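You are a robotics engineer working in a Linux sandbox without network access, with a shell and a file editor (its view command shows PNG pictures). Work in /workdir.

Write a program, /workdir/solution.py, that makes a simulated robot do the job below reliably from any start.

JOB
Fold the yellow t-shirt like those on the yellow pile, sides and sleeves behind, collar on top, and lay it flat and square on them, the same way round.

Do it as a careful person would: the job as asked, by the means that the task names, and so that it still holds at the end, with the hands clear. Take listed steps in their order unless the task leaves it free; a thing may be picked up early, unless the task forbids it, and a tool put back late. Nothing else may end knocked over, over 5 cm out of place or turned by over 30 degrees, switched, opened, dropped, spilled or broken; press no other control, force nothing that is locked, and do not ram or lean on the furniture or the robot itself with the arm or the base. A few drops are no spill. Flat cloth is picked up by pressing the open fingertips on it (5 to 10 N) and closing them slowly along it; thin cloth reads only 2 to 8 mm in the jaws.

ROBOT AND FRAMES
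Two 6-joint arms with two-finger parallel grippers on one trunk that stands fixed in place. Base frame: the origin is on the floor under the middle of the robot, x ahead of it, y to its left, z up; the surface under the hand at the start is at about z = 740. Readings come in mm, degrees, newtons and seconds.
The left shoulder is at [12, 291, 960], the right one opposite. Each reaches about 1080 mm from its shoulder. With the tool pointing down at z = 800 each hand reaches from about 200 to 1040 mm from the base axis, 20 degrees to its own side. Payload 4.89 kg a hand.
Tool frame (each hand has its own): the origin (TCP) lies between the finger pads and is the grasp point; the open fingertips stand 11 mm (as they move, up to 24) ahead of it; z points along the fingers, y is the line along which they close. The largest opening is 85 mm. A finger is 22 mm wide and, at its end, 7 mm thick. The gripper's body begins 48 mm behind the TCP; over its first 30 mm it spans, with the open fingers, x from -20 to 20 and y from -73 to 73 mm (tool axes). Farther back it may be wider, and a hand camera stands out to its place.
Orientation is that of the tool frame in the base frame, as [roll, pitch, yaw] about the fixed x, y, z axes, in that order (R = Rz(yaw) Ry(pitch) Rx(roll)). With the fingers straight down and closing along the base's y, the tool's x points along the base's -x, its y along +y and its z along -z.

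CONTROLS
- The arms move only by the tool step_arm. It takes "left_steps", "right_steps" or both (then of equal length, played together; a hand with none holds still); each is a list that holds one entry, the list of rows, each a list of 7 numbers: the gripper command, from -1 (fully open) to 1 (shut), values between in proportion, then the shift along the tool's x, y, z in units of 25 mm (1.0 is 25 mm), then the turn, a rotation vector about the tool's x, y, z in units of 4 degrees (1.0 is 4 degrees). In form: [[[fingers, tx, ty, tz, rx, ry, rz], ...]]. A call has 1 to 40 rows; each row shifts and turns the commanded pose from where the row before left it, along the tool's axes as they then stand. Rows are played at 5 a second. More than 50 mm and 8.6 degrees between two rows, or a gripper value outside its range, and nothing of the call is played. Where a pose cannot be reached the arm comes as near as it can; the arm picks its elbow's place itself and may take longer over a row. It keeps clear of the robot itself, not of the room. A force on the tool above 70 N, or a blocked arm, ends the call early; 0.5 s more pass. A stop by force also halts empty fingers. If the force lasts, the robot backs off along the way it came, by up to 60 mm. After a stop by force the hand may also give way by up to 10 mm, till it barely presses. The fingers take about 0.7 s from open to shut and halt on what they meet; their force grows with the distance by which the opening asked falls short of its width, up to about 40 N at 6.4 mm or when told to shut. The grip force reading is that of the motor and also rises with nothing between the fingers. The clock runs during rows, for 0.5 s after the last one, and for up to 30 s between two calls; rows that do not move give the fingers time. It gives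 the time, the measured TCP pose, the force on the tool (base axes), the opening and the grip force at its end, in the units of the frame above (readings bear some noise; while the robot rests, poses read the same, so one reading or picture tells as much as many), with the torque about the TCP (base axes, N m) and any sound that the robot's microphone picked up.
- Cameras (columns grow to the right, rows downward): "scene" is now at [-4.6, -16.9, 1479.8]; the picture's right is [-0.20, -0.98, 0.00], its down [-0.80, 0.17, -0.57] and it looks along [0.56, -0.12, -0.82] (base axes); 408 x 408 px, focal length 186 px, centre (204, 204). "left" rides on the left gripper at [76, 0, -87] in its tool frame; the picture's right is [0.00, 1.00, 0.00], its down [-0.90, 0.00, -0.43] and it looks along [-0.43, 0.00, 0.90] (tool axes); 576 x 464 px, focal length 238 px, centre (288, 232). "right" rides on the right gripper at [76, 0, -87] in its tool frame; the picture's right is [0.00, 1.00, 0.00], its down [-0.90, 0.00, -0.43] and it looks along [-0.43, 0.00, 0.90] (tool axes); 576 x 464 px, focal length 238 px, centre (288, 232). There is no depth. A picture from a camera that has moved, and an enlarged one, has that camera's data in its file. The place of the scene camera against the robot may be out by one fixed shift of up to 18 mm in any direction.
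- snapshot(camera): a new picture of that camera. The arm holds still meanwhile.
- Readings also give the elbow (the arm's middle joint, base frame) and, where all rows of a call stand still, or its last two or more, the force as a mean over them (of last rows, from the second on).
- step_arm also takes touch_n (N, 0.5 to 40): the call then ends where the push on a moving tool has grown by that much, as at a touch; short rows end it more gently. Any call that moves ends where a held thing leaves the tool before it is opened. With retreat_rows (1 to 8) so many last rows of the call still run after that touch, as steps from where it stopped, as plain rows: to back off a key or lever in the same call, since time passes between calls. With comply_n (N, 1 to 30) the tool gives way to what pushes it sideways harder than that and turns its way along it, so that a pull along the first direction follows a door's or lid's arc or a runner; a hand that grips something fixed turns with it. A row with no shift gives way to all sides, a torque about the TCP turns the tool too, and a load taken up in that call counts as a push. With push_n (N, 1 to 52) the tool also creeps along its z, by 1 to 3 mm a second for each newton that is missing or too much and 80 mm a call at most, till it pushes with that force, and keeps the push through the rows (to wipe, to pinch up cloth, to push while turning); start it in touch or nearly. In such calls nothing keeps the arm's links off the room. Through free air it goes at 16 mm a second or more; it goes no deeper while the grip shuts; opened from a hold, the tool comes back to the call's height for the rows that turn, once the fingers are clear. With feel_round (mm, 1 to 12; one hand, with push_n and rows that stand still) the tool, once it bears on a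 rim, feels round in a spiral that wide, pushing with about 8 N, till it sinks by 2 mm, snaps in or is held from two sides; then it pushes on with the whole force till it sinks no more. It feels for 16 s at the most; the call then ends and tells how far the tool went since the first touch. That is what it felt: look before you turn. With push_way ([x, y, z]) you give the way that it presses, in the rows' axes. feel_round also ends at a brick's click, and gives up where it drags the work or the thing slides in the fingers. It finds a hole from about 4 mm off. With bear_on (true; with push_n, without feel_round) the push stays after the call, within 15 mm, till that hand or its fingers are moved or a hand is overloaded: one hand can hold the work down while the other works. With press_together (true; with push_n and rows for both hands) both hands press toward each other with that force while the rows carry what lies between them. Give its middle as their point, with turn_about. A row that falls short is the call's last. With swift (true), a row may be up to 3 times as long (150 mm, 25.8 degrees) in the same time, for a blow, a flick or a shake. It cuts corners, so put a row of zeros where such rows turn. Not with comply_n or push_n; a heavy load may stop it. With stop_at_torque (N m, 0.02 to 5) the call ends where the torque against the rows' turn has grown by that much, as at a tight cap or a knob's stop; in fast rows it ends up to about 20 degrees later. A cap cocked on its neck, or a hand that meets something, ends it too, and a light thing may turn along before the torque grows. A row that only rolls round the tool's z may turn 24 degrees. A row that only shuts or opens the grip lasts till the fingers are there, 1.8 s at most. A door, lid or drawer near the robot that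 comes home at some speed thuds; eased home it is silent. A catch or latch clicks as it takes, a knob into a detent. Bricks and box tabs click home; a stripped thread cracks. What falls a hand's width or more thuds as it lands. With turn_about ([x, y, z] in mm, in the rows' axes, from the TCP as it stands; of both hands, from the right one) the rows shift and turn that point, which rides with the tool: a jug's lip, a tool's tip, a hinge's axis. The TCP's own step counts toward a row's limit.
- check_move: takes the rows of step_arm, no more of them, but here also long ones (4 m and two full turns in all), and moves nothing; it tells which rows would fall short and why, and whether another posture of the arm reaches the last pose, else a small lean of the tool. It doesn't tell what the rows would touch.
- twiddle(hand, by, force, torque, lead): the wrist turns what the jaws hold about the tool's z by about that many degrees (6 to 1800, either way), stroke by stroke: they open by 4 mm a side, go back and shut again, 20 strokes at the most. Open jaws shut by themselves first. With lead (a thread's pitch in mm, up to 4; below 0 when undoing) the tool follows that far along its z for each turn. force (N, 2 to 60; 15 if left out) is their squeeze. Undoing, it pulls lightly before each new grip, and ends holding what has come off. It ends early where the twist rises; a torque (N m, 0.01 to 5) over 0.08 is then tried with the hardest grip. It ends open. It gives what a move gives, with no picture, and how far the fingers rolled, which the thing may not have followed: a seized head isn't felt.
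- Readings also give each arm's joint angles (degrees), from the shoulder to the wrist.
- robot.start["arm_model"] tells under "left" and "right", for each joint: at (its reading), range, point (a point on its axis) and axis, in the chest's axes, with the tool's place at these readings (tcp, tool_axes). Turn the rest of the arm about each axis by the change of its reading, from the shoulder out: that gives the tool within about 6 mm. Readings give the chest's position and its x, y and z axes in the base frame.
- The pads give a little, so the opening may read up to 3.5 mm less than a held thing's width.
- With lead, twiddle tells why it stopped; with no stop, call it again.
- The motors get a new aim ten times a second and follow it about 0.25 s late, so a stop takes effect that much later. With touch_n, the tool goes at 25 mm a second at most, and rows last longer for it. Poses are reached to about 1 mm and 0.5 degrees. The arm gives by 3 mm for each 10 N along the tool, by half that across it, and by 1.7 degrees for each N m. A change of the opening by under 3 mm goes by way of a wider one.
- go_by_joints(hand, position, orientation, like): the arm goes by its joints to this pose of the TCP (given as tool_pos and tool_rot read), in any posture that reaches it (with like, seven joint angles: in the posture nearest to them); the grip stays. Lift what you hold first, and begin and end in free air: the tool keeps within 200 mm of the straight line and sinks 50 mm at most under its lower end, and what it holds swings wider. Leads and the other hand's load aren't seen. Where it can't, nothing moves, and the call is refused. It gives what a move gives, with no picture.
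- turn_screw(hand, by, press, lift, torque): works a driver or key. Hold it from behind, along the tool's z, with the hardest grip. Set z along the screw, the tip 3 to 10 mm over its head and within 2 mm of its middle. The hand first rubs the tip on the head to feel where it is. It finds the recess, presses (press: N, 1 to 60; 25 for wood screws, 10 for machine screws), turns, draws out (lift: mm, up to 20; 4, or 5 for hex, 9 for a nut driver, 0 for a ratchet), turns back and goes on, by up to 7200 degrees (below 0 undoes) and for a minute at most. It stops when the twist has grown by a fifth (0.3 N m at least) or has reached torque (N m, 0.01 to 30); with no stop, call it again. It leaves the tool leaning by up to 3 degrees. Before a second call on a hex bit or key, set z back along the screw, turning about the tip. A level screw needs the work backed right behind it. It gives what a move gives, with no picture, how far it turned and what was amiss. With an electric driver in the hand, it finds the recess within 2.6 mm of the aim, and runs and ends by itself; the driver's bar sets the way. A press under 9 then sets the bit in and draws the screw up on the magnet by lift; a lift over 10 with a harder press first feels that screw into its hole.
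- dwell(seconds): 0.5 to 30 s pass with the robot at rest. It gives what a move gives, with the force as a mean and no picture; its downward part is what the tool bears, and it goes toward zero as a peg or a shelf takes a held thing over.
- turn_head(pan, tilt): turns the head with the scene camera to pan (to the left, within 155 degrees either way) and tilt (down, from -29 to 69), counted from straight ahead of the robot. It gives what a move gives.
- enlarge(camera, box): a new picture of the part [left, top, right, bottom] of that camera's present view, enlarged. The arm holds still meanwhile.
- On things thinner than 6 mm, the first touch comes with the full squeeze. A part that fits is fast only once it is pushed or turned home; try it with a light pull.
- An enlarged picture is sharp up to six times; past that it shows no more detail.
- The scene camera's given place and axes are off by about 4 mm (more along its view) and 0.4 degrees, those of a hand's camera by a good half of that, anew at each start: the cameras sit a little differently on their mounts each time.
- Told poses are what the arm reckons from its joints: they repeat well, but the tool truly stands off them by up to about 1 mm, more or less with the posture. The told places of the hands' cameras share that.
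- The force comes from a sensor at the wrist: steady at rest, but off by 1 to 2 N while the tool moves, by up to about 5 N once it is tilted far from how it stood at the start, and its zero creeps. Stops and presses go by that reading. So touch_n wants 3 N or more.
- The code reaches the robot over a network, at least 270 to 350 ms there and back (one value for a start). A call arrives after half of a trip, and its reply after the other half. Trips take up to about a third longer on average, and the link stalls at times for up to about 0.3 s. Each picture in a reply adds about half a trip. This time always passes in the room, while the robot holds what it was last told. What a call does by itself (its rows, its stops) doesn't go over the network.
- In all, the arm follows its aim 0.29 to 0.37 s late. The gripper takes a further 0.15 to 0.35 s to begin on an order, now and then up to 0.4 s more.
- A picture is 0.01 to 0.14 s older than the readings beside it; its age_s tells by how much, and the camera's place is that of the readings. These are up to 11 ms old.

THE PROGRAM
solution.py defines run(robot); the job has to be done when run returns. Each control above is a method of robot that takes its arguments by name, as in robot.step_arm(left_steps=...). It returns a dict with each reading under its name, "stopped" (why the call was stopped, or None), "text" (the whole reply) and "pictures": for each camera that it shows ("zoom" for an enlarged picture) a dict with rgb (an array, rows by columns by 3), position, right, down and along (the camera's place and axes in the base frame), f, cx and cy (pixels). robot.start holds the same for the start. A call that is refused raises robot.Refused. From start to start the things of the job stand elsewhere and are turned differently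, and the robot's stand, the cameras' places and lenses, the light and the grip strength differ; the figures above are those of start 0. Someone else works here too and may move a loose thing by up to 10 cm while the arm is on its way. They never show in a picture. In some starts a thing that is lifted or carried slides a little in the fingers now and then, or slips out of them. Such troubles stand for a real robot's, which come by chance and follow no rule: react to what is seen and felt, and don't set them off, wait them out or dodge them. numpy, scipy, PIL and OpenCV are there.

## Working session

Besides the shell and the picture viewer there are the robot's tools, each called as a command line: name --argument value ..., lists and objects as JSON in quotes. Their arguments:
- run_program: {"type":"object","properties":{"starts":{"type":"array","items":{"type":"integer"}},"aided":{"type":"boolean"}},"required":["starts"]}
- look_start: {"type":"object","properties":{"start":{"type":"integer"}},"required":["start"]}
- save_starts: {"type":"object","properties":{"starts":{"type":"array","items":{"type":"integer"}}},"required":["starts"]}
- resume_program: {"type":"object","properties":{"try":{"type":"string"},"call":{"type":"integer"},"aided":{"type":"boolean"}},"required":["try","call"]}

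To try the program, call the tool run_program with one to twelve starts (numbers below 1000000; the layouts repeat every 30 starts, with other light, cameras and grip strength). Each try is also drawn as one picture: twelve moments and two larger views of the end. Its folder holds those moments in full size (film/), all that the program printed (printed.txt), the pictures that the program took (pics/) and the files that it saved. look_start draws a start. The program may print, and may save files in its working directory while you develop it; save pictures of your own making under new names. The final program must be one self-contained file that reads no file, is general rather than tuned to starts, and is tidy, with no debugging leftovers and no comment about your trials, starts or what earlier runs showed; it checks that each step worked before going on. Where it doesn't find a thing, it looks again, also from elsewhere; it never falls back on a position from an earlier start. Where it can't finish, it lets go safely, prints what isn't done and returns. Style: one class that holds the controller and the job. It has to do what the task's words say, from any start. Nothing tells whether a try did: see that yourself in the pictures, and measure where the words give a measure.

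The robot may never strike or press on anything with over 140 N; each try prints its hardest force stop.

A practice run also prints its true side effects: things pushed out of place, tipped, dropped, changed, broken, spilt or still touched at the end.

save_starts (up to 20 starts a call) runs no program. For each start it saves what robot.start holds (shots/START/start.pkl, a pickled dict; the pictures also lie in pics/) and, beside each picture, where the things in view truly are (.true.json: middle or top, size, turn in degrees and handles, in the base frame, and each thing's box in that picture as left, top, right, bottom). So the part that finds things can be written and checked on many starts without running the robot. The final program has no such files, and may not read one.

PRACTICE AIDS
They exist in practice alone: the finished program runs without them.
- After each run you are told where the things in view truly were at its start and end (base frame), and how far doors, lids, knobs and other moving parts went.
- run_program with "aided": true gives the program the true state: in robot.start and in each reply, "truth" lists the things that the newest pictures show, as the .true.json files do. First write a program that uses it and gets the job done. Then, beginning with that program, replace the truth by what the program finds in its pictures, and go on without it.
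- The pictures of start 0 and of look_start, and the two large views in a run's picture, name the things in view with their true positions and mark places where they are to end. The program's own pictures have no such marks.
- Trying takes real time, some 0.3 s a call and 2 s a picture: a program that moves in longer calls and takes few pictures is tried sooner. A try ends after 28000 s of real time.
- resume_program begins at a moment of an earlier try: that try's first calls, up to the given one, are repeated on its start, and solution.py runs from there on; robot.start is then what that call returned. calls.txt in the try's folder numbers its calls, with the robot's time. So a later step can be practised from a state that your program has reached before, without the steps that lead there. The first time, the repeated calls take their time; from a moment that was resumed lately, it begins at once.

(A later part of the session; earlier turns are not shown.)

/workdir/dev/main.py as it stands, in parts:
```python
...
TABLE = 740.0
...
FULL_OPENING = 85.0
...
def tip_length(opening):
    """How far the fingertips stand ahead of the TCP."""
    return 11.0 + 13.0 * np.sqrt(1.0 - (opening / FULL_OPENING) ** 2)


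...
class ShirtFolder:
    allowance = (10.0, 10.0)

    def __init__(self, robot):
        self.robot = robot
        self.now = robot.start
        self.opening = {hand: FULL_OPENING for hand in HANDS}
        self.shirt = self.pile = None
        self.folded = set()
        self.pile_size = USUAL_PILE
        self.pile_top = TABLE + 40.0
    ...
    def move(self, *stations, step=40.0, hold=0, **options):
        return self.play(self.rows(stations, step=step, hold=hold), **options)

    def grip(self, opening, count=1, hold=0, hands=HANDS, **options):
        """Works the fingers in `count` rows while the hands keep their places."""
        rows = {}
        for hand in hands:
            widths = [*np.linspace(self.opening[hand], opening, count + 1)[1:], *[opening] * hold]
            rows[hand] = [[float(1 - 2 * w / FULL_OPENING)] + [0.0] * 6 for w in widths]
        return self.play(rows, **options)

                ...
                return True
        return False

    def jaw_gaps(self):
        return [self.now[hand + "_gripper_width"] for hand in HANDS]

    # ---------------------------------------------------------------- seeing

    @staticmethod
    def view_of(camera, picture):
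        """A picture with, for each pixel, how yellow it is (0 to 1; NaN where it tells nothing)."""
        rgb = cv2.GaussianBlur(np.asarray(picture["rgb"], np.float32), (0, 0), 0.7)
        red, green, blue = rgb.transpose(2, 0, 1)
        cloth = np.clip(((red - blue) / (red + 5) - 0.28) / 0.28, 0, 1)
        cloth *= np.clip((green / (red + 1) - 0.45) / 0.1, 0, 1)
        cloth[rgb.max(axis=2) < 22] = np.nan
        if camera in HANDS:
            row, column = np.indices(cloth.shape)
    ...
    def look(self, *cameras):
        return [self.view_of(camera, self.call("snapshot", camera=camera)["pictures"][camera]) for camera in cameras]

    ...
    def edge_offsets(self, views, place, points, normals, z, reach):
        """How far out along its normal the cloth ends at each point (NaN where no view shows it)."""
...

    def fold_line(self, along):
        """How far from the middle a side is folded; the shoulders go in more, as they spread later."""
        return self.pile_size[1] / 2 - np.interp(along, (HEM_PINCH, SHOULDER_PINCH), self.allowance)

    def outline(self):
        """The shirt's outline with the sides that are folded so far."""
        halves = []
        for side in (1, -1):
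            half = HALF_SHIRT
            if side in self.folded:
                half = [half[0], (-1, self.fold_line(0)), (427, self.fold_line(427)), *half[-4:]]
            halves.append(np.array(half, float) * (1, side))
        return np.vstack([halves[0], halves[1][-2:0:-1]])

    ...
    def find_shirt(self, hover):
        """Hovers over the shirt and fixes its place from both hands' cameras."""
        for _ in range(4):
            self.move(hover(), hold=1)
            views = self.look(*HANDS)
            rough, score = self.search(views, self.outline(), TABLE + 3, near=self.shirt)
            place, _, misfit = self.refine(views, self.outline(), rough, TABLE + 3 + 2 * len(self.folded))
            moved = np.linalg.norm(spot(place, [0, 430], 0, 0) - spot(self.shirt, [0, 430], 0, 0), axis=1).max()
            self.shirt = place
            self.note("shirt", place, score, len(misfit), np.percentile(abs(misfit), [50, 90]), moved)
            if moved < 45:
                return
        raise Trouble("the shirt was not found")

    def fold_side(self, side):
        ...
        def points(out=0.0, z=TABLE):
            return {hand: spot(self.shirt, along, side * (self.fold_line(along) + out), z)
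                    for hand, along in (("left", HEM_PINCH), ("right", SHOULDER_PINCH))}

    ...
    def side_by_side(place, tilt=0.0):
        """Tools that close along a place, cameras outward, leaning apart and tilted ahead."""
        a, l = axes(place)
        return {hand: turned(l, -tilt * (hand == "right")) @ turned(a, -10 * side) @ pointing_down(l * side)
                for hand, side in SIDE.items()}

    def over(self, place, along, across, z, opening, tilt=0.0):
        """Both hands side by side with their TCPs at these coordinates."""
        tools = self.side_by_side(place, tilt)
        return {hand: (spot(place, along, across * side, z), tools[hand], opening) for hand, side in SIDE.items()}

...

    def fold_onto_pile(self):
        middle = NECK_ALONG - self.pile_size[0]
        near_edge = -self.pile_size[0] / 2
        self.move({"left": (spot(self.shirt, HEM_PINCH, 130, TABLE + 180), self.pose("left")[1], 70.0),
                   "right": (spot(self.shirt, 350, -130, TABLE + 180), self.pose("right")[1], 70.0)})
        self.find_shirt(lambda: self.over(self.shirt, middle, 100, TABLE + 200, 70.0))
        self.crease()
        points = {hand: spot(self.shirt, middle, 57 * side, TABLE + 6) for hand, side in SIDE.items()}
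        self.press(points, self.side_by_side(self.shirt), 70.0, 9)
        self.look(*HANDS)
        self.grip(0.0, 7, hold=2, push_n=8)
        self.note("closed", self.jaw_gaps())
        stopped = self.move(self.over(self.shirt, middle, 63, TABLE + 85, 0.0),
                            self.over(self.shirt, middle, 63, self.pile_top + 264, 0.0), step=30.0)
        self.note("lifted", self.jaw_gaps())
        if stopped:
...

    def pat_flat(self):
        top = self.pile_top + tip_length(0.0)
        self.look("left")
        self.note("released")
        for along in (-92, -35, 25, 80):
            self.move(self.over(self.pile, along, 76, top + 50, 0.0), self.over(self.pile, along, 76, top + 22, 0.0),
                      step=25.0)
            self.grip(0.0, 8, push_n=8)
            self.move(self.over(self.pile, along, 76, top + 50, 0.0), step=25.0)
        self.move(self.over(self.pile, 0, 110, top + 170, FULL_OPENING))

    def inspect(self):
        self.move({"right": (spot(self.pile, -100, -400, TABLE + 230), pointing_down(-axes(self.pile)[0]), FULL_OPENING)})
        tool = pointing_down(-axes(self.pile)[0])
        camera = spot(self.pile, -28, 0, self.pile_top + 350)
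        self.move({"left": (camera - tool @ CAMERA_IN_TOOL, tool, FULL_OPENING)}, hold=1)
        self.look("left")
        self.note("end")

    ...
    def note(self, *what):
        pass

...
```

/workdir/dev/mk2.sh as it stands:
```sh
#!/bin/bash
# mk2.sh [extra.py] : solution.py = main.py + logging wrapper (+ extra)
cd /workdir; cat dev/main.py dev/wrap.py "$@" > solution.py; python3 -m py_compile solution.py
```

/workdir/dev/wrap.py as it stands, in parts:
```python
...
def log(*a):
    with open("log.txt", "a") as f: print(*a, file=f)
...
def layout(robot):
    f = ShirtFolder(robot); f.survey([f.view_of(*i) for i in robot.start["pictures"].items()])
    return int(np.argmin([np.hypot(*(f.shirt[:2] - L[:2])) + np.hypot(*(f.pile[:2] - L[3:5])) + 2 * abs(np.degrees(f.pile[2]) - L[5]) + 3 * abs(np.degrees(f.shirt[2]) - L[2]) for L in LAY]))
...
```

View /workdir/dev/m.png

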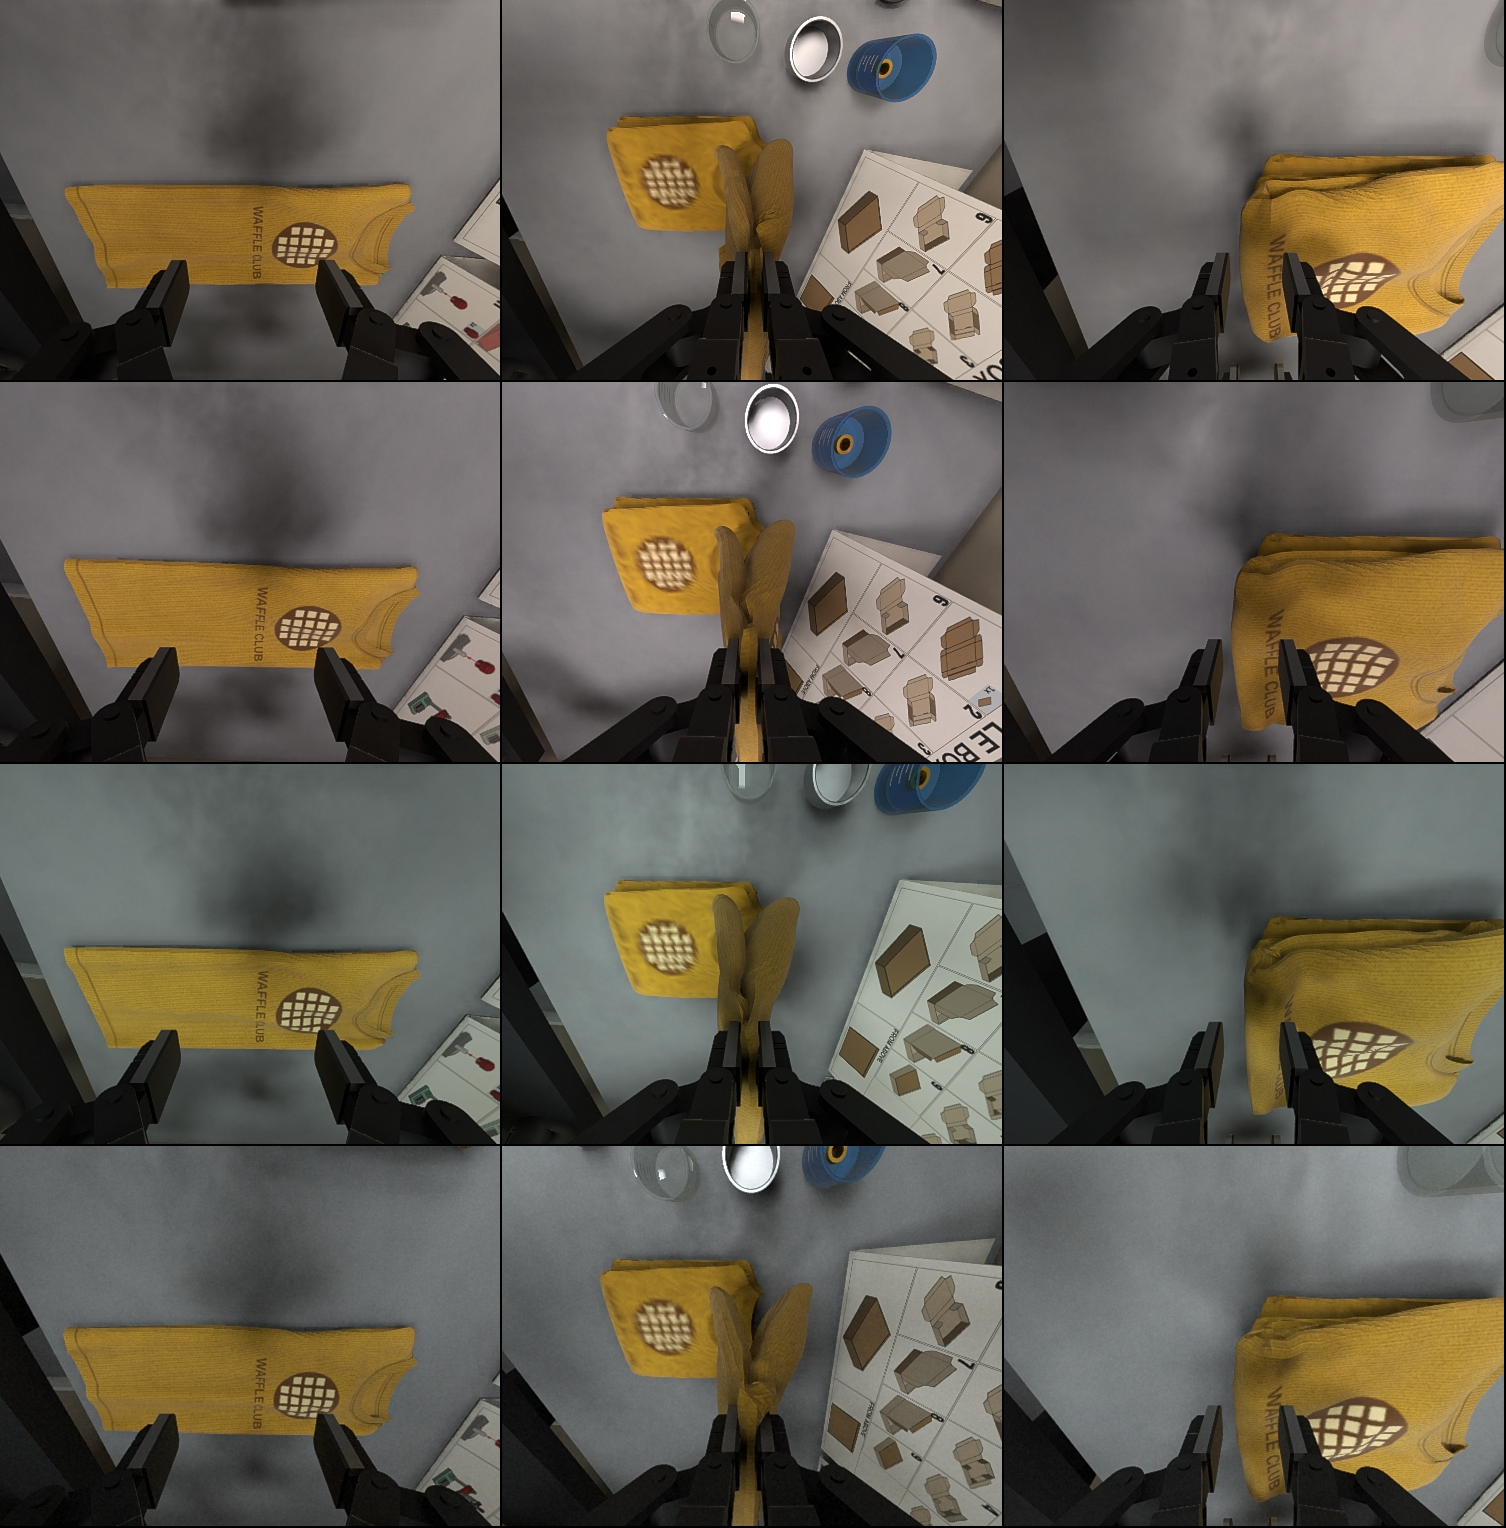

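```bash
cd /workdir
cd dev; python3 - <<'EOF'
s=open('main.py').read()
s=s.replace("    allowance = (10.0, 10.0)\n","    allowance = {1: (11.0, 6.0), -1: (11.0, 9.0)}\n    bite_across, carry_across, lean, carry_lean = 57.0, 63.0, 10.0, 10.0\n")
s=s.replace("def fold_line(self, along):","def fold_line(self, side, along):").replace("self.allowance)","self.allowance[side])")
s=s.replace("self.fold_line(0)), (427, self.fold_line(427))","self.fold_line(side, 0)), (427, self.fold_line(side, 427))").replace("self.fold_line(along)","self.fold_line(side, along)").replace("self.fold_line(0)","self.fold_line(side, 0)")
s=s.replace("    @staticmethod\n    def side_by_side(place, tilt=0.0):","    def side_by_side(self, place, tilt=0.0):").replace("-10 * side","-self.lean * side")
a=s.index("    def fold_onto_pile"); b=s.index("    def inspect")
t=s[a:b].replace(", 63, ",", self.carry_across, ").replace("57 * side","self.bite_across * side")
t=t.replace("near_edge = -self.pile_size[0] / 2","near_edge = -self.pile_size[0] / 2 + 8").replace(", 100, self.carry",", 108, self.carry")
t=t.replace('''        stopped = self.move(self.over(self.shirt, middle, self.carry_across, TABLE + 85, 0.0),
''','''        first = self.over(self.shirt, middle, self.carry_across, TABLE + 85, 0.0)
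        self.lean = self.carry_lean
        stopped = self.move(first,
''')
t=t[:t.index("    def pat_flat")]+'''    def pat_flat(self):
        top = self.pile_top + tip_length(60.0)
        self.lean = 10.0
        self.look("left")
        self.note("released")
        for along in (-62, 45):
            self.move(self.over(self.pile, along, 72, top + 58, 60.0), self.over(self.pile, along, 72, top + 28, 60.0),
                      step=25.0)
            self.grip(60.0, 8, push_n=10)
            self.move(self.over(self.pile, along, 72, top + 58, 60.0), step=25.0)
        self.move(self.over(self.pile, 0, 110, top + 170, FULL_OPENING))

'''
s=s[:a]+t+s[b:]
s=s.replace('''            self.note("shirt", place''','''            self.views = views
            self.note("shirt", place''')
open('main.py','w').write(s)
EOF
cat > x2.py <<'EOF'
class X(Dev):
    def widths(self):
        al = np.array([15., 110, 219, 330, 400]); out = []
        for h, side in enumerate((1, -1)):
            pts = np.column_stack([al, al * 0 + 84 * side]); n = np.tile([0., side], (5, 1))
            out.append(84 + self.edge_offsets(self.views, self.shirt, pts, n, TABLE + 8, 25)[h])
        log("WIDTHS", np.round(out[0]), np.round(out[1]))
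    def crease(self):
        self.widths()
        if self.var != 3: return
        lean, self.lean = self.lean, 10.
        for along in (55, 370):
            self.move(self.over(self.shirt, along, 75, TABLE + 65, 60.0), self.over(self.shirt, along, 75, TABLE + 34, 60.0), step=30.0)
            self.grip(60.0, 9, push_n=10)
            self.move(self.over(self.shirt, along, 75, TABLE + 65, 60.0), step=25.0)
        self.lean = lean
        self.find_shirt(lambda: self.over(self.shirt, 219, 100, TABLE + 200, 70.0))
        self.widths()
def run(robot):
    x = X(robot); x.var = layout(robot) % 4
    x.bite_across, x.carry_across, x.lean, x.carry_lean = [(42, 46, 15, 15), (57, 63, 8, 20), (57, 55, 10, 10), (42, 46, 15, 15)][x.var]
    log("VARIANT", x.var)
    x.run()
EOF
./mk2.sh dev/x2.py
```

```text
(no output)
```

run_program --starts '[13,15,16,17,19,20,21,22,23,24,26,44]' --aided true

```text
start 13: the program ran to its end; ended at 130 s after 62 calls; force stops 0; side effects: none; picture: runs/016_start13/film.png
truly, at the start (base frame, mm): yellow t-shirt middle [490.0, -221.0, 742.0], its own corners (two of the hem, then the upper outer ends) [[302.0, -7.0, 742.0], [227.0, -331.0, 742.0], [544.0, -493.0, 743.0], [659.0, -2.0, 743.0]], the middle of its top edge [688.0, -267.0, 742.0], 100% lying open; folded yellow t-shirt middle [630.0, 223.0, 771.0], turned -87.0 degrees; folded yellow t-shirt middle [641.0, 229.0, 750.0], turned -89.0 degrees; leaflet middle [882.0, 120.0, 873.0], turned -90.0 degrees; grounds cup middle [657.0, 428.0, 774.0], turned -90.0 degrees; water tank middle [743.0, 428.0, 787.0], turned -90.0 degrees; coffee flask middle [570.0, 428.0, 776.0], turned -90.0 degrees
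truly, at the end (base frame, mm): yellow t-shirt middle [616.0, 224.0, 796.0], its own corners (two of the hem, then the upper outer ends) [[664.0, 228.0, 783.0], [684.0, 228.0, 791.0], [663.0, 284.0, 795.0], [674.0, 177.0, 800.0]], the middle of its top edge [732.0, 228.0, 783.0], 27% lying open; folded yellow t-shirt middle [630.0, 223.0, 771.0], turned -87.0 degrees; folded yellow t-shirt middle [641.0, 229.0, 750.0], turned -89.0 degrees; leaflet middle [882.0, 120.0, 873.0], turned -90.0 degrees; water tank middle [743.0, 428.0, 787.0], turned -90.0 degrees; grounds cup middle [657.0, 428.0, 774.0], turned -90.0 degrees; coffee flask middle [570.0, 428.0, 776.0], turned -90.0 degrees; leaflet middle [882.0, -330.0, 873.0], turned -90.0 degrees; drip needle middle [480.0, 477.0, 792.0], turned 90.0 degrees; mesh filter middle [647.0, 515.0, 770.0], turned 90.0 degrees; tank lid middle [733.0, 515.0, 748.0], turned 90.0 degrees; cork funnel middle [560.0, 515.0, 748.0], turned 90.0 degrees; drip needle middle [480.0, 533.0, 792.0], turned 90.0 degrees

start 15: the program ran to its end; ended at 143 s after 71 calls; force stops 0; side effects: none; picture: runs/016_start15/film.png
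truly, at the start (base frame, mm): yellow t-shirt middle [512.0, -214.0, 742.0], its own corners (two of the hem, then the upper outer ends) [[303.0, -20.0, 742.0], [262.0, -350.0, 742.0], [595.0, -478.0, 743.0], [657.0, 23.0, 743.0]], the middle of its top edge [713.0, -239.0, 742.0], 100% lying open; folded yellow t-shirt middle [573.0, 238.0, 771.0], turned -117.0 degrees; folded yellow t-shirt middle [582.0, 242.0, 750.0], turned -119.0 degrees; leaflet middle [882.0, 120.0, 873.0], turned -90.0 degrees; coffee flask middle [570.0, 428.0, 776.0], turned -90.0 degrees; grounds cup middle [657.0, 428.0, 774.0], turned -90.0 degrees
truly, at the end (base frame, mm): yellow t-shirt middle [564.0, 244.0, 796.0], its own corners (two of the hem, then the upper outer ends) [[657.0, 242.0, 784.0], [625.0, 175.0, 785.0], [642.0, 259.0, 803.0], [588.0, 190.0, 793.0]], the middle of its top edge [657.0, 181.0, 783.0], 26% lying open; folded yellow t-shirt middle [573.0, 238.0, 771.0], turned -117.0 degrees; folded yellow t-shirt middle [582.0, 242.0, 750.0], turned -119.0 degrees; coffee flask middle [570.0, 428.0, 776.0], turned -90.0 degrees; grounds cup middle [657.0, 428.0, 774.0], turned -90.0 degrees; leaflet middle [882.0, 120.0, 873.0], turned -90.0 degrees; water tank middle [743.0, 428.0, 787.0], turned -90.0 degrees; drip needle middle [480.0, 477.0, 792.0], turned 90.0 degrees; mesh filter middle [647.0, 515.0, 770.0], turned 90.0 degrees; cork funnel middle [560.0, 515.0, 748.0], turned 90.0 degrees; tank lid middle [733.0, 515.0, 748.0], turned 90.0 degrees

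start 16: the program ran to its end; ended at 123 s after 62 calls; force stops 0; side effects: none; picture: runs/016_start16/film.png
truly, at the start (base frame, mm): yellow t-shirt middle [463.0, -179.0, 742.0], its own corners (two of the hem, then the upper outer ends) [[213.0, -43.0, 742.0], [254.0, -373.0, 742.0], [608.0, -415.0, 743.0], [546.0, 86.0, 743.0]], the middle of its top edge [664.0, -154.0, 742.0], 100% lying open; leaflet middle [882.0, 120.0, 873.0], turned -90.0 degrees; folded yellow t-shirt middle [493.0, 219.0, 771.0], turned -95.0 degrees; folded yellow t-shirt middle [503.0, 217.0, 750.0], turned -97.0 degrees; leaflet middle [882.0, -330.0, 873.0], turned -90.0 degrees
truly, at the end (base frame, mm): yellow t-shirt middle [482.0, 219.0, 795.0], its own corners (two of the hem, then the upper outer ends) [[575.0, 237.0, 789.0], [563.0, 167.0, 785.0], [544.0, 269.0, 804.0], [512.0, 192.0, 788.0]], the middle of its top edge [597.0, 209.0, 783.0], 27% lying open; folded yellow t-shirt middle [493.0, 219.0, 771.0], turned -95.0 degrees; folded yellow t-shirt middle [503.0, 217.0, 750.0], turned -97.0 degrees; coffee flask middle [570.0, 428.0, 776.0], turned -90.0 degrees; drip needle middle [480.0, 477.0, 792.0], turned 90.0 degrees; grounds cup middle [657.0, 428.0, 774.0], turned -90.0 degrees; water tank middle [743.0, 428.0, 787.0], turned -90.0 degrees; drip needle middle [480.0, 533.0, 792.0], turned 90.0 degrees; leaflet middle [882.0, 120.0, 873.0], turned -90.0 degrees; cork funnel middle [560.0, 515.0, 748.0], turned 90.0 degrees; mesh filter middle [647.0, 515.0, 770.0], turned 90.0 degrees

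start 17: the program ran to its end; ended at 131 s after 62 calls; force stops 0; side effects: none; picture: runs/016_start17/film.png
truly, at the start (base frame, mm): yellow t-shirt middle [494.0, -220.0, 742.0], its own corners (two of the hem, then the upper outer ends) [[244.0, -84.0, 742.0], [285.0, -414.0, 742.0], [639.0, -456.0, 743.0], [576.0, 44.0, 742.0]], the middle of its top edge [695.0, -195.0, 742.0], 100% lying open; folded yellow t-shirt middle [576.0, 243.0, 771.0], turned -87.0 degrees; folded yellow t-shirt middle [587.0, 249.0, 750.0], turned -89.0 degrees; leaflet middle [882.0, 120.0, 873.0], turned -90.0 degrees
truly, at the end (base frame, mm): yellow t-shirt middle [561.0, 252.0, 795.0], its own corners (two of the hem, then the upper outer ends) [[638.0, 287.0, 786.0], [655.0, 239.0, 786.0], [622.0, 295.0, 798.0], [603.0, 269.0, 798.0]], the middle of its top edge [672.0, 249.0, 783.0], 29% lying open; folded yellow t-shirt middle [576.0, 243.0, 771.0], turned -87.0 degrees; folded yellow t-shirt middle [587.0, 249.0, 750.0], turned -89.0 degrees; coffee flask middle [570.0, 428.0, 776.0], turned -90.0 degrees; grounds cup middle [657.0, 428.0, 774.0], turned -90.0 degrees; water tank middle [743.0, 428.0, 787.0], turned -90.0 degrees; leaflet middle [882.0, 120.0, 873.0], turned -90.0 degrees; drip needle middle [480.0, 477.0, 792.0], turned 90.0 degrees; mesh filter middle [647.0, 515.0, 770.0], turned 90.0 degrees; drip needle middle [480.0, 533.0, 792.0], turned 90.0 degrees; cork funnel middle [560.0, 515.0, 748.0], turned 90.0 degrees; tank lid middle [733.0, 515.0, 748.0], turned 90.0 degrees; leaflet middle [882.0, -330.0, 873.0], turned -90.0 degrees

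start 19: the program ran to its end; ended at 154 s after 71 calls; force stops 1, the hardest at 70 N; side effects: none; picture: runs/016_start19/film.png
truly, at the start (base frame, mm): yellow t-shirt middle [486.0, -189.0, 742.0], its own corners (two of the hem, then the upper outer ends) [[235.0, -54.0, 742.0], [278.0, -384.0, 742.0], [633.0, -424.0, 743.0], [567.0, 76.0, 743.0]], the middle of its top edge [687.0, -162.0, 742.0], 100% lying open; folded yellow t-shirt middle [493.0, 228.0, 771.0], turned -93.0 degrees; folded yellow t-shirt middle [503.0, 228.0, 750.0], turned -96.0 degrees; leaflet middle [882.0, 120.0, 873.0], turned -90.0 degrees
truly, at the end (base frame, mm): yellow t-shirt middle [489.0, 230.0, 794.0], its own corners (two of the hem, then the upper outer ends) [[582.0, 249.0, 791.0], [569.0, 182.0, 785.0], [552.0, 274.0, 803.0], [538.0, 202.0, 789.0]], the middle of its top edge [598.0, 230.0, 783.0], 28% lying open; folded yellow t-shirt middle [491.0, 228.0, 771.0], turned -93.0 degrees; folded yellow t-shirt middle [501.0, 228.0, 750.0], turned -95.0 degrees; coffee flask middle [570.0, 428.0, 776.0], turned -90.0 degrees; drip needle middle [480.0, 477.0, 792.0], turned 90.0 degrees; grounds cup middle [657.0, 428.0, 774.0], turned -90.0 degrees; water tank middle [743.0, 428.0, 787.0], turned -90.0 degrees; drip needle middle [480.0, 533.0, 792.0], turned 90.0 degrees; leaflet middle [882.0, 120.0, 873.0], turned -90.0 degrees; cork funnel middle [560.0, 515.0, 748.0], turned 90.0 degrees; mesh filter middle [647.0, 515.0, 770.0], turned 90.0 degrees

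start 20: the program ran to its end; ended at 131 s after 62 calls; force stops 0; side effects: none; picture: runs/016_start20/film.png
truly, at the start (base frame, mm): yellow t-shirt middle [467.0, -198.0, 742.0], its own corners (two of the hem, then the upper outer ends) [[239.0, -27.0, 742.0], [232.0, -360.0, 742.0], [577.0, -453.0, 743.0], [587.0, 52.0, 743.0]], the middle of its top edge [670.0, -202.0, 742.0], 100% lying open; folded yellow t-shirt middle [553.0, 228.0, 771.0], turned -88.0 degrees; folded yellow t-shirt middle [563.0, 233.0, 750.0], turned -91.0 degrees; leaflet middle [882.0, 120.0, 873.0], turned -90.0 degrees
truly, at the end (base frame, mm): yellow t-shirt middle [535.0, 228.0, 796.0], its own corners (two of the hem, then the upper outer ends) [[617.0, 263.0, 789.0], [602.0, 184.0, 784.0], [584.0, 253.0, 795.0], [579.0, 293.0, 806.0]], the middle of its top edge [654.0, 232.0, 783.0], 29% lying open; folded yellow t-shirt middle [553.0, 228.0, 771.0], turned -88.0 degrees; folded yellow t-shirt middle [563.0, 233.0, 750.0], turned -91.0 degrees; coffee flask middle [570.0, 428.0, 776.0], turned -90.0 degrees; grounds cup middle [657.0, 428.0, 774.0], turned -90.0 degrees; water tank middle [743.0, 428.0, 787.0], turned -90.0 degrees; drip needle middle [480.0, 477.0, 792.0], turned 90.0 degrees; leaflet middle [882.0, 120.0, 873.0], turned -90.0 degrees; drip needle middle [480.0, 533.0, 792.0], turned 90.0 degrees; mesh filter middle [647.0, 515.0, 770.0], turned 90.0 degrees; cork funnel middle [560.0, 515.0, 748.0], turned 90.0 degrees; tank lid middle [733.0, 515.0, 748.0], turned 90.0 degrees

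start 21: the program ran to its end; ended at 128 s after 62 calls; force stops 0; side effects: none; picture: runs/016_start21/film.png
truly, at the start (base frame, mm): yellow t-shirt middle [558.0, -188.0, 742.0], its own corners (two of the hem, then the upper outer ends) [[352.0, 9.0, 742.0], [306.0, -321.0, 742.0], [637.0, -453.0, 743.0], [706.0, 47.0, 743.0]], the middle of its top edge [759.0, -215.0, 742.0], 100% lying open; folded yellow t-shirt middle [657.0, 260.0, 771.0], turned -94.0 degrees; folded yellow t-shirt middle [667.0, 259.0, 750.0], turned -97.0 degrees; leaflet middle [932.0, 120.0, 873.0], turned -90.0 degrees; coffee flask middle [620.0, 428.0, 776.0], turned -90.0 degrees; grounds cup middle [707.0, 428.0, 774.0], turned -90.0 degrees
truly, at the end (base frame, mm): yellow t-shirt middle [647.0, 262.0, 797.0], its own corners (two of the hem, then the upper outer ends) [[719.0, 257.0, 791.0], [698.0, 245.0, 785.0], [696.0, 305.0, 799.0], [679.0, 233.0, 805.0]], the middle of its top edge [760.0, 254.0, 783.0], 26% lying open; folded yellow t-shirt middle [657.0, 260.0, 771.0], turned -94.0 degrees; folded yellow t-shirt middle [667.0, 259.0, 750.0], turned -97.0 degrees; water tank middle [793.0, 428.0, 787.0], turned -90.0 degrees; grounds cup middle [707.0, 428.0, 774.0], turned -90.0 degrees; coffee flask middle [620.0, 428.0, 776.0], turned -90.0 degrees; leaflet middle [932.0, 120.0, 873.0], turned -90.0 degrees; drip needle middle [530.0, 477.0, 792.0], turned 90.0 degrees; mesh filter middle [697.0, 515.0, 770.0], turned 90.0 degrees; tank lid middle [783.0, 515.0, 748.0], turned 90.0 degrees; cork funnel middle [610.0, 515.0, 748.0], turned 90.0 degrees; drip needle middle [530.0, 533.0, 792.0], turned 90.0 degrees

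start 22: the program ran to its end; ended at 126 s after 62 calls; force stops 0; side effects: none; picture: runs/016_start22/film.png
truly, at the start (base frame, mm): yellow t-shirt middle [545.0, -165.0, 742.0], its own corners (two of the hem, then the upper outer ends) [[313.0, 0.0, 742.0], [315.0, -332.0, 742.0], [661.0, -416.0, 743.0], [658.0, 88.0, 743.0]], the middle of its top edge [748.0, -164.0, 742.0], 100% lying open; folded yellow t-shirt middle [469.0, 213.0, 771.0], turned -76.0 degrees; folded yellow t-shirt middle [479.0, 225.0, 750.0], turned -79.0 degrees; leaflet middle [882.0, 120.0, 873.0], turned -90.0 degrees
truly, at the end (base frame, mm): yellow t-shirt middle [460.0, 216.0, 795.0], its own corners (two of the hem, then the upper outer ends) [[514.0, 257.0, 786.0], [563.0, 178.0, 784.0], [493.0, 286.0, 807.0], [505.0, 243.0, 808.0]], the middle of its top edge [571.0, 235.0, 783.0], 29% lying open; folded yellow t-shirt middle [468.0, 212.0, 771.0], turned -76.0 degrees; folded yellow t-shirt middle [478.0, 225.0, 750.0], turned -79.0 degrees; coffee flask middle [570.0, 428.0, 776.0], turned -90.0 degrees; drip needle middle [480.0, 477.0, 792.0], turned 90.0 degrees; grounds cup middle [657.0, 428.0, 774.0], turned -90.0 degrees; drip needle middle [480.0, 533.0, 792.0], turned 90.0 degrees; water tank middle [743.0, 428.0, 787.0], turned -90.0 degrees; cork funnel middle [560.0, 515.0, 748.0], turned 90.0 degrees; mesh filter middle [647.0, 515.0, 770.0], turned 90.0 degrees; leaflet middle [882.0, 120.0, 873.0], turned -90.0 degrees

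start 23: the program ran to its end; ended at 147 s after 71 calls; force stops 0; side effects: none; picture: runs/016_start23/film.png
truly, at the start (base frame, mm): yellow t-shirt middle [499.0, -225.0, 742.0], its own corners (two of the hem, then the upper outer ends) [[295.0, -26.0, 742.0], [245.0, -355.0, 742.0], [575.0, -491.0, 742.0], [650.0, 8.0, 743.0]], the middle of its top edge [700.0, -255.0, 742.0], 100% lying open; folded yellow t-shirt middle [498.0, 251.0, 771.0], turned -66.0 degrees; leaflet middle [882.0, 120.0, 873.0], turned -90.0 degrees; folded yellow t-shirt middle [506.0, 258.0, 750.0], turned -68.0 degrees
truly, at the end (base frame, mm): yellow t-shirt middle [486.0, 254.0, 795.0], its own corners (two of the hem, then the upper outer ends) [[526.0, 326.0, 793.0], [582.0, 267.0, 795.0], [519.0, 309.0, 792.0], [504.0, 297.0, 787.0]], the middle of its top edge [596.0, 287.0, 783.0], 28% lying open; folded yellow t-shirt middle [498.0, 251.0, 771.0], turned -66.0 degrees; folded yellow t-shirt middle [506.0, 258.0, 750.0], turned -68.0 degrees; coffee flask middle [570.0, 428.0, 776.0], turned -90.0 degrees; drip needle middle [480.0, 477.0, 792.0], turned 90.0 degrees; grounds cup middle [657.0, 428.0, 774.0], turned -90.0 degrees; drip needle middle [480.0, 533.0, 792.0], turned 90.0 degrees; water tank middle [743.0, 428.0, 787.0], turned -90.0 degrees; leaflet middle [882.0, -330.0, 873.0], turned -90.0 degrees; cork funnel middle [560.0, 515.0, 748.0], turned 90.0 degrees; mesh filter middle [647.0, 515.0, 770.0], turned 90.0 degrees; leaflet middle [882.0, 120.0, 873.0], turned -90.0 degrees; tank lid middle [733.0, 515.0, 748.0], turned 90.0 degrees

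start 24: the program ran to its end; ended at 140 s after 62 calls; force stops 0; side effects: none; picture: runs/016_start24/film.png
truly, at the start (base frame, mm): yellow t-shirt middle [532.0, -168.0, 742.0], its own corners (two of the hem, then the upper outer ends) [[300.0, -3.0, 742.0], [302.0, -336.0, 742.0], [648.0, -419.0, 743.0], [645.0, 85.0, 743.0]], the middle of its top edge [735.0, -167.0, 742.0], 100% lying open; folded yellow t-shirt middle [460.0, 253.0, 771.0], turned -87.0 degrees; folded yellow t-shirt middle [470.0, 258.0, 750.0], turned -90.0 degrees; leaflet middle [882.0, 120.0, 873.0], turned -90.0 degrees
truly, at the end (base frame, mm): yellow t-shirt middle [450.0, 257.0, 796.0], its own corners (two of the hem, then the upper outer ends) [[539.0, 295.0, 788.0], [531.0, 235.0, 786.0], [487.0, 325.0, 800.0], [499.0, 235.0, 791.0]], the middle of its top edge [565.0, 245.0, 783.0], 27% lying open; folded yellow t-shirt middle [460.0, 253.0, 771.0], turned -87.0 degrees; folded yellow t-shirt middle [471.0, 258.0, 750.0], turned -90.0 degrees; drip needle middle [480.0, 477.0, 792.0], turned 90.0 degrees; coffee flask middle [570.0, 428.0, 776.0], turned -90.0 degrees; grounds cup middle [657.0, 428.0, 774.0], turned -90.0 degrees; drip needle middle [480.0, 533.0, 792.0], turned 90.0 degrees; water tank middle [743.0, 428.0, 787.0], turned -90.0 degrees; cork funnel middle [560.0, 515.0, 748.0], turned 90.0 degrees; mesh filter middle [647.0, 515.0, 770.0], turned 90.0 degrees

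start 26: the program ran to its end; ended at 128 s after 62 calls; force stops 0; side effects: none; picture: runs/016_start26/film.png
truly, at the start (base frame, mm): yellow t-shirt middle [498.0, -208.0, 742.0], its own corners (two of the hem, then the upper outer ends) [[290.0, -13.0, 742.0], [247.0, -343.0, 742.0], [579.0, -472.0, 742.0], [644.0, 28.0, 743.0]], the middle of its top edge [699.0, -234.0, 742.0], 100% lying open; folded yellow t-shirt middle [511.0, 245.0, 771.0], turned -82.0 degrees; folded yellow t-shirt middle [522.0, 255.0, 750.0], turned -84.0 degrees; leaflet middle [882.0, 120.0, 873.0], turned -90.0 degrees
truly, at the end (base frame, mm): yellow t-shirt middle [503.0, 240.0, 796.0], its own corners (two of the hem, then the upper outer ends) [[567.0, 264.0, 784.0], [584.0, 227.0, 787.0], [562.0, 294.0, 802.0], [556.0, 210.0, 793.0]], the middle of its top edge [614.0, 247.0, 783.0], 26% lying open; folded yellow t-shirt middle [511.0, 245.0, 771.0], turned -82.0 degrees; folded yellow t-shirt middle [522.0, 255.0, 750.0], turned -84.0 degrees; coffee flask middle [570.0, 428.0, 776.0], turned -90.0 degrees; drip needle middle [480.0, 477.0, 792.0], turned 90.0 degrees; grounds cup middle [657.0, 428.0, 774.0], turned -90.0 degrees; water tank middle [743.0, 428.0, 787.0], turned -90.0 degrees; drip needle middle [480.0, 533.0, 792.0], turned 90.0 degrees; cork funnel middle [560.0, 515.0, 748.0], turned 90.0 degrees; mesh filter middle [647.0, 515.0, 770.0], turned 90.0 degrees; leaflet middle [882.0, 120.0, 873.0], turned -90.0 degrees; tank lid middle [733.0, 515.0, 748.0], turned 90.0 degrees

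start 44: the program ran to its end; ended at 130 s after 62 calls; force stops 0; side effects: none; picture: runs/016_start44/film.png
truly, at the start (base frame, mm): yellow t-shirt middle [451.0, -169.0, 742.0], its own corners (two of the hem, then the upper outer ends) [[224.0, 4.0, 742.0], [215.0, -329.0, 742.0], [559.0, -424.0, 743.0], [573.0, 80.0, 743.0]], the middle of its top edge [654.0, -175.0, 742.0], 100% lying open; folded yellow t-shirt middle [544.0, 245.0, 771.0], turned -95.0 degrees; folded yellow t-shirt middle [554.0, 244.0, 750.0], turned -98.0 degrees; leaflet middle [882.0, 120.0, 873.0], turned -90.0 degrees; coffee flask middle [570.0, 428.0, 776.0], turned -90.0 degrees; grounds cup middle [657.0, 428.0, 774.0], turned -90.0 degrees; water tank middle [743.0, 428.0, 787.0], turned -90.0 degrees
truly, at the end (base frame, mm): yellow t-shirt middle [538.0, 248.0, 794.0], its own corners (two of the hem, then the upper outer ends) [[628.0, 256.0, 784.0], [615.0, 215.0, 787.0], [596.0, 300.0, 802.0], [583.0, 207.0, 796.0]], the middle of its top edge [649.0, 237.0, 783.0], 27% lying open; folded yellow t-shirt middle [544.0, 246.0, 771.0], turned -95.0 degrees; folded yellow t-shirt middle [554.0, 244.0, 750.0], turned -98.0 degrees; coffee flask middle [570.0, 428.0, 776.0], turned -90.0 degrees; grounds cup middle [657.0, 428.0, 774.0], turned -90.0 degrees; drip needle middle [480.0, 477.0, 792.0], turned 90.0 degrees; water tank middle [743.0, 428.0, 787.0], turned -90.0 degrees; leaflet middle [882.0, 120.0, 873.0], turned -90.0 degrees; drip needle middle [480.0, 533.0, 792.0], turned 90.0 degrees; mesh filter middle [647.0, 515.0, 770.0], turned 90.0 degrees; cork funnel middle [560.0, 515.0, 748.0], turned 90.0 degrees; tank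 lid middle [733.0, 515.0, 748.0], turned 90.0 degrees
```

```bash
cd /workdir/dev; python3 ends.py 016; grep WIDTHS ../runs/016*/log.txt | sed 's/.*start//; s/.log.txt:WIDTHS//'; grep STOP ../runs/016*/log.txt | grep -v touch_n | cut -c1-330
```

```text
016_start16 v 0 along -116 118 across: fold (87, -91) mid (92, -97) shoulder (94, -99) top 38.0
016_start20 v 0 along -127 120 across: fold (93, -98) mid (104, -99) shoulder (107, -90) top 39.0
016_start24 v 0 along -111 115 across: fold (85, -85) mid (98, -90) shoulder (101, -91) top 38.0
016_start13 v 1 along -125 116 across: fold (95, -86) mid (97, -90) shoulder (100, -91) top 39.0
016_start17 v 1 along -123 113 across: fold (104, -90) mid (114, -96) shoulder (114, -98) top 33.0
016_start21 v 1 along -114 119 across: fold (92, -86) mid (95, -91) shoulder (97, -92) top 41.0
016_start22 v 2 along -118 121 across: fold (95, -93) mid (109, -101) shoulder (112, -99) top 36.0
016_start26 v 2 along -116 114 across: fold (84, -91) mid (93, -107) shoulder (96, -109) top 41.0
016_start44 v 2 along -109 119 across: fold (89, -85) mid (98, -92) shoulder (103, -95) top 31.0
016_start15 v 3 along -113 112 across: fold (88, -84) mid (92, -96) shoulder (96, -101) top 40.0
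016_start19 v 3 along -109 123 across: fold (87, -88) mid (99, -97) shoulder (103, -99) top 32.0
016_start23 v 3 along -118 114 across: fold (100, -86) mid (108, -97) shoulder (108, -101) top 36.0
13 [78. 83. 87. 90. 92.] [77. 82. 85. 89. 89.]
15 [77. 80. 83. 84. 86.] [78. 79. 80. 82. 81.]
15 [79. 80. 84. 86. 87.] [79. 79. 80. 86. 88.]
16 [75. 81. 85. 86. 88.] [76. 80. 83. 85. 82.]
17 [ 97. 100. 102. 104. 107.] [83. 83. 82. 84. 84.]
19 [86. 89. 88. 85. 87.] [85. 84. 84. 85. 82.]
19 [85. 87. 88. 89. 88.] [90. 86. 84. 87. 84.]
20 [75. 85. 85. 87. 96.] [ nan 111. 105.  97.  87.]
21 [80. 86. 88. 88. 87.] [81. 82. 84. 87. 85.]
22 [86. 91. 94. 95. 96.] [94. 91. 90. 88. 84.]
23 [105. 109. 106. 108. 109.] [77. 82. 83. 81. 79.]
23 [106. 109. 107. 109. 110.] [80. 82. 82. 81. 83.]
24 [78. 84. 85. 84. 85.] [79. 82. 84. 82. 80.]
26 [81. 86. 88. 90. 92.] [82. 83. 84. 86. 87.]
44 [78. 82. 86. 87. 90.] [76. 81. 84. 88. 83.]
../runs/016_start15/log.txt:   .67 t133.9 n3  | l [641 283 837] Fz-0 w59.6 g0 | r [578 157 839] Fz0 w59.6 g0 STOP stopped in row 3 (left hand): the held thing left the tool 
../runs/016_start17/log.txt:   .55 t114.1 n3  | l [504 310 840] Fz-1 w60.4 g0 | r [514 168 836] Fz0 w60.0 g0 STOP stopped in row 3 (right hand): the held thing left the tool 
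../runs/016_start23/log.txt:   .40 t82.3 n2  | l [342 -54 791] Fz2 w60.0 g0 | r [ 318 -200  789] Fz0 w60.5 g0 STOP stopped in row 2 (right hand): the held thing left the tool 
../runs/016_start23/log.txt:   .64 t131.3 n3  | l [407 286 848] Fz1 w60.0 g0 | r [466 156 841] Fz-0 w60.0 g0 STOP stopped in row 3 (right hand): the held thing left the tool 
../runs/016_start26/log.txt:   .55 t110.9 n3  | l [432 304 838] Fz0 w60.5 g0 | r [454 165 834] Fz-2 w60.5 g0 STOP stopped in row 3 (right hand): the held thing left the tool 
```

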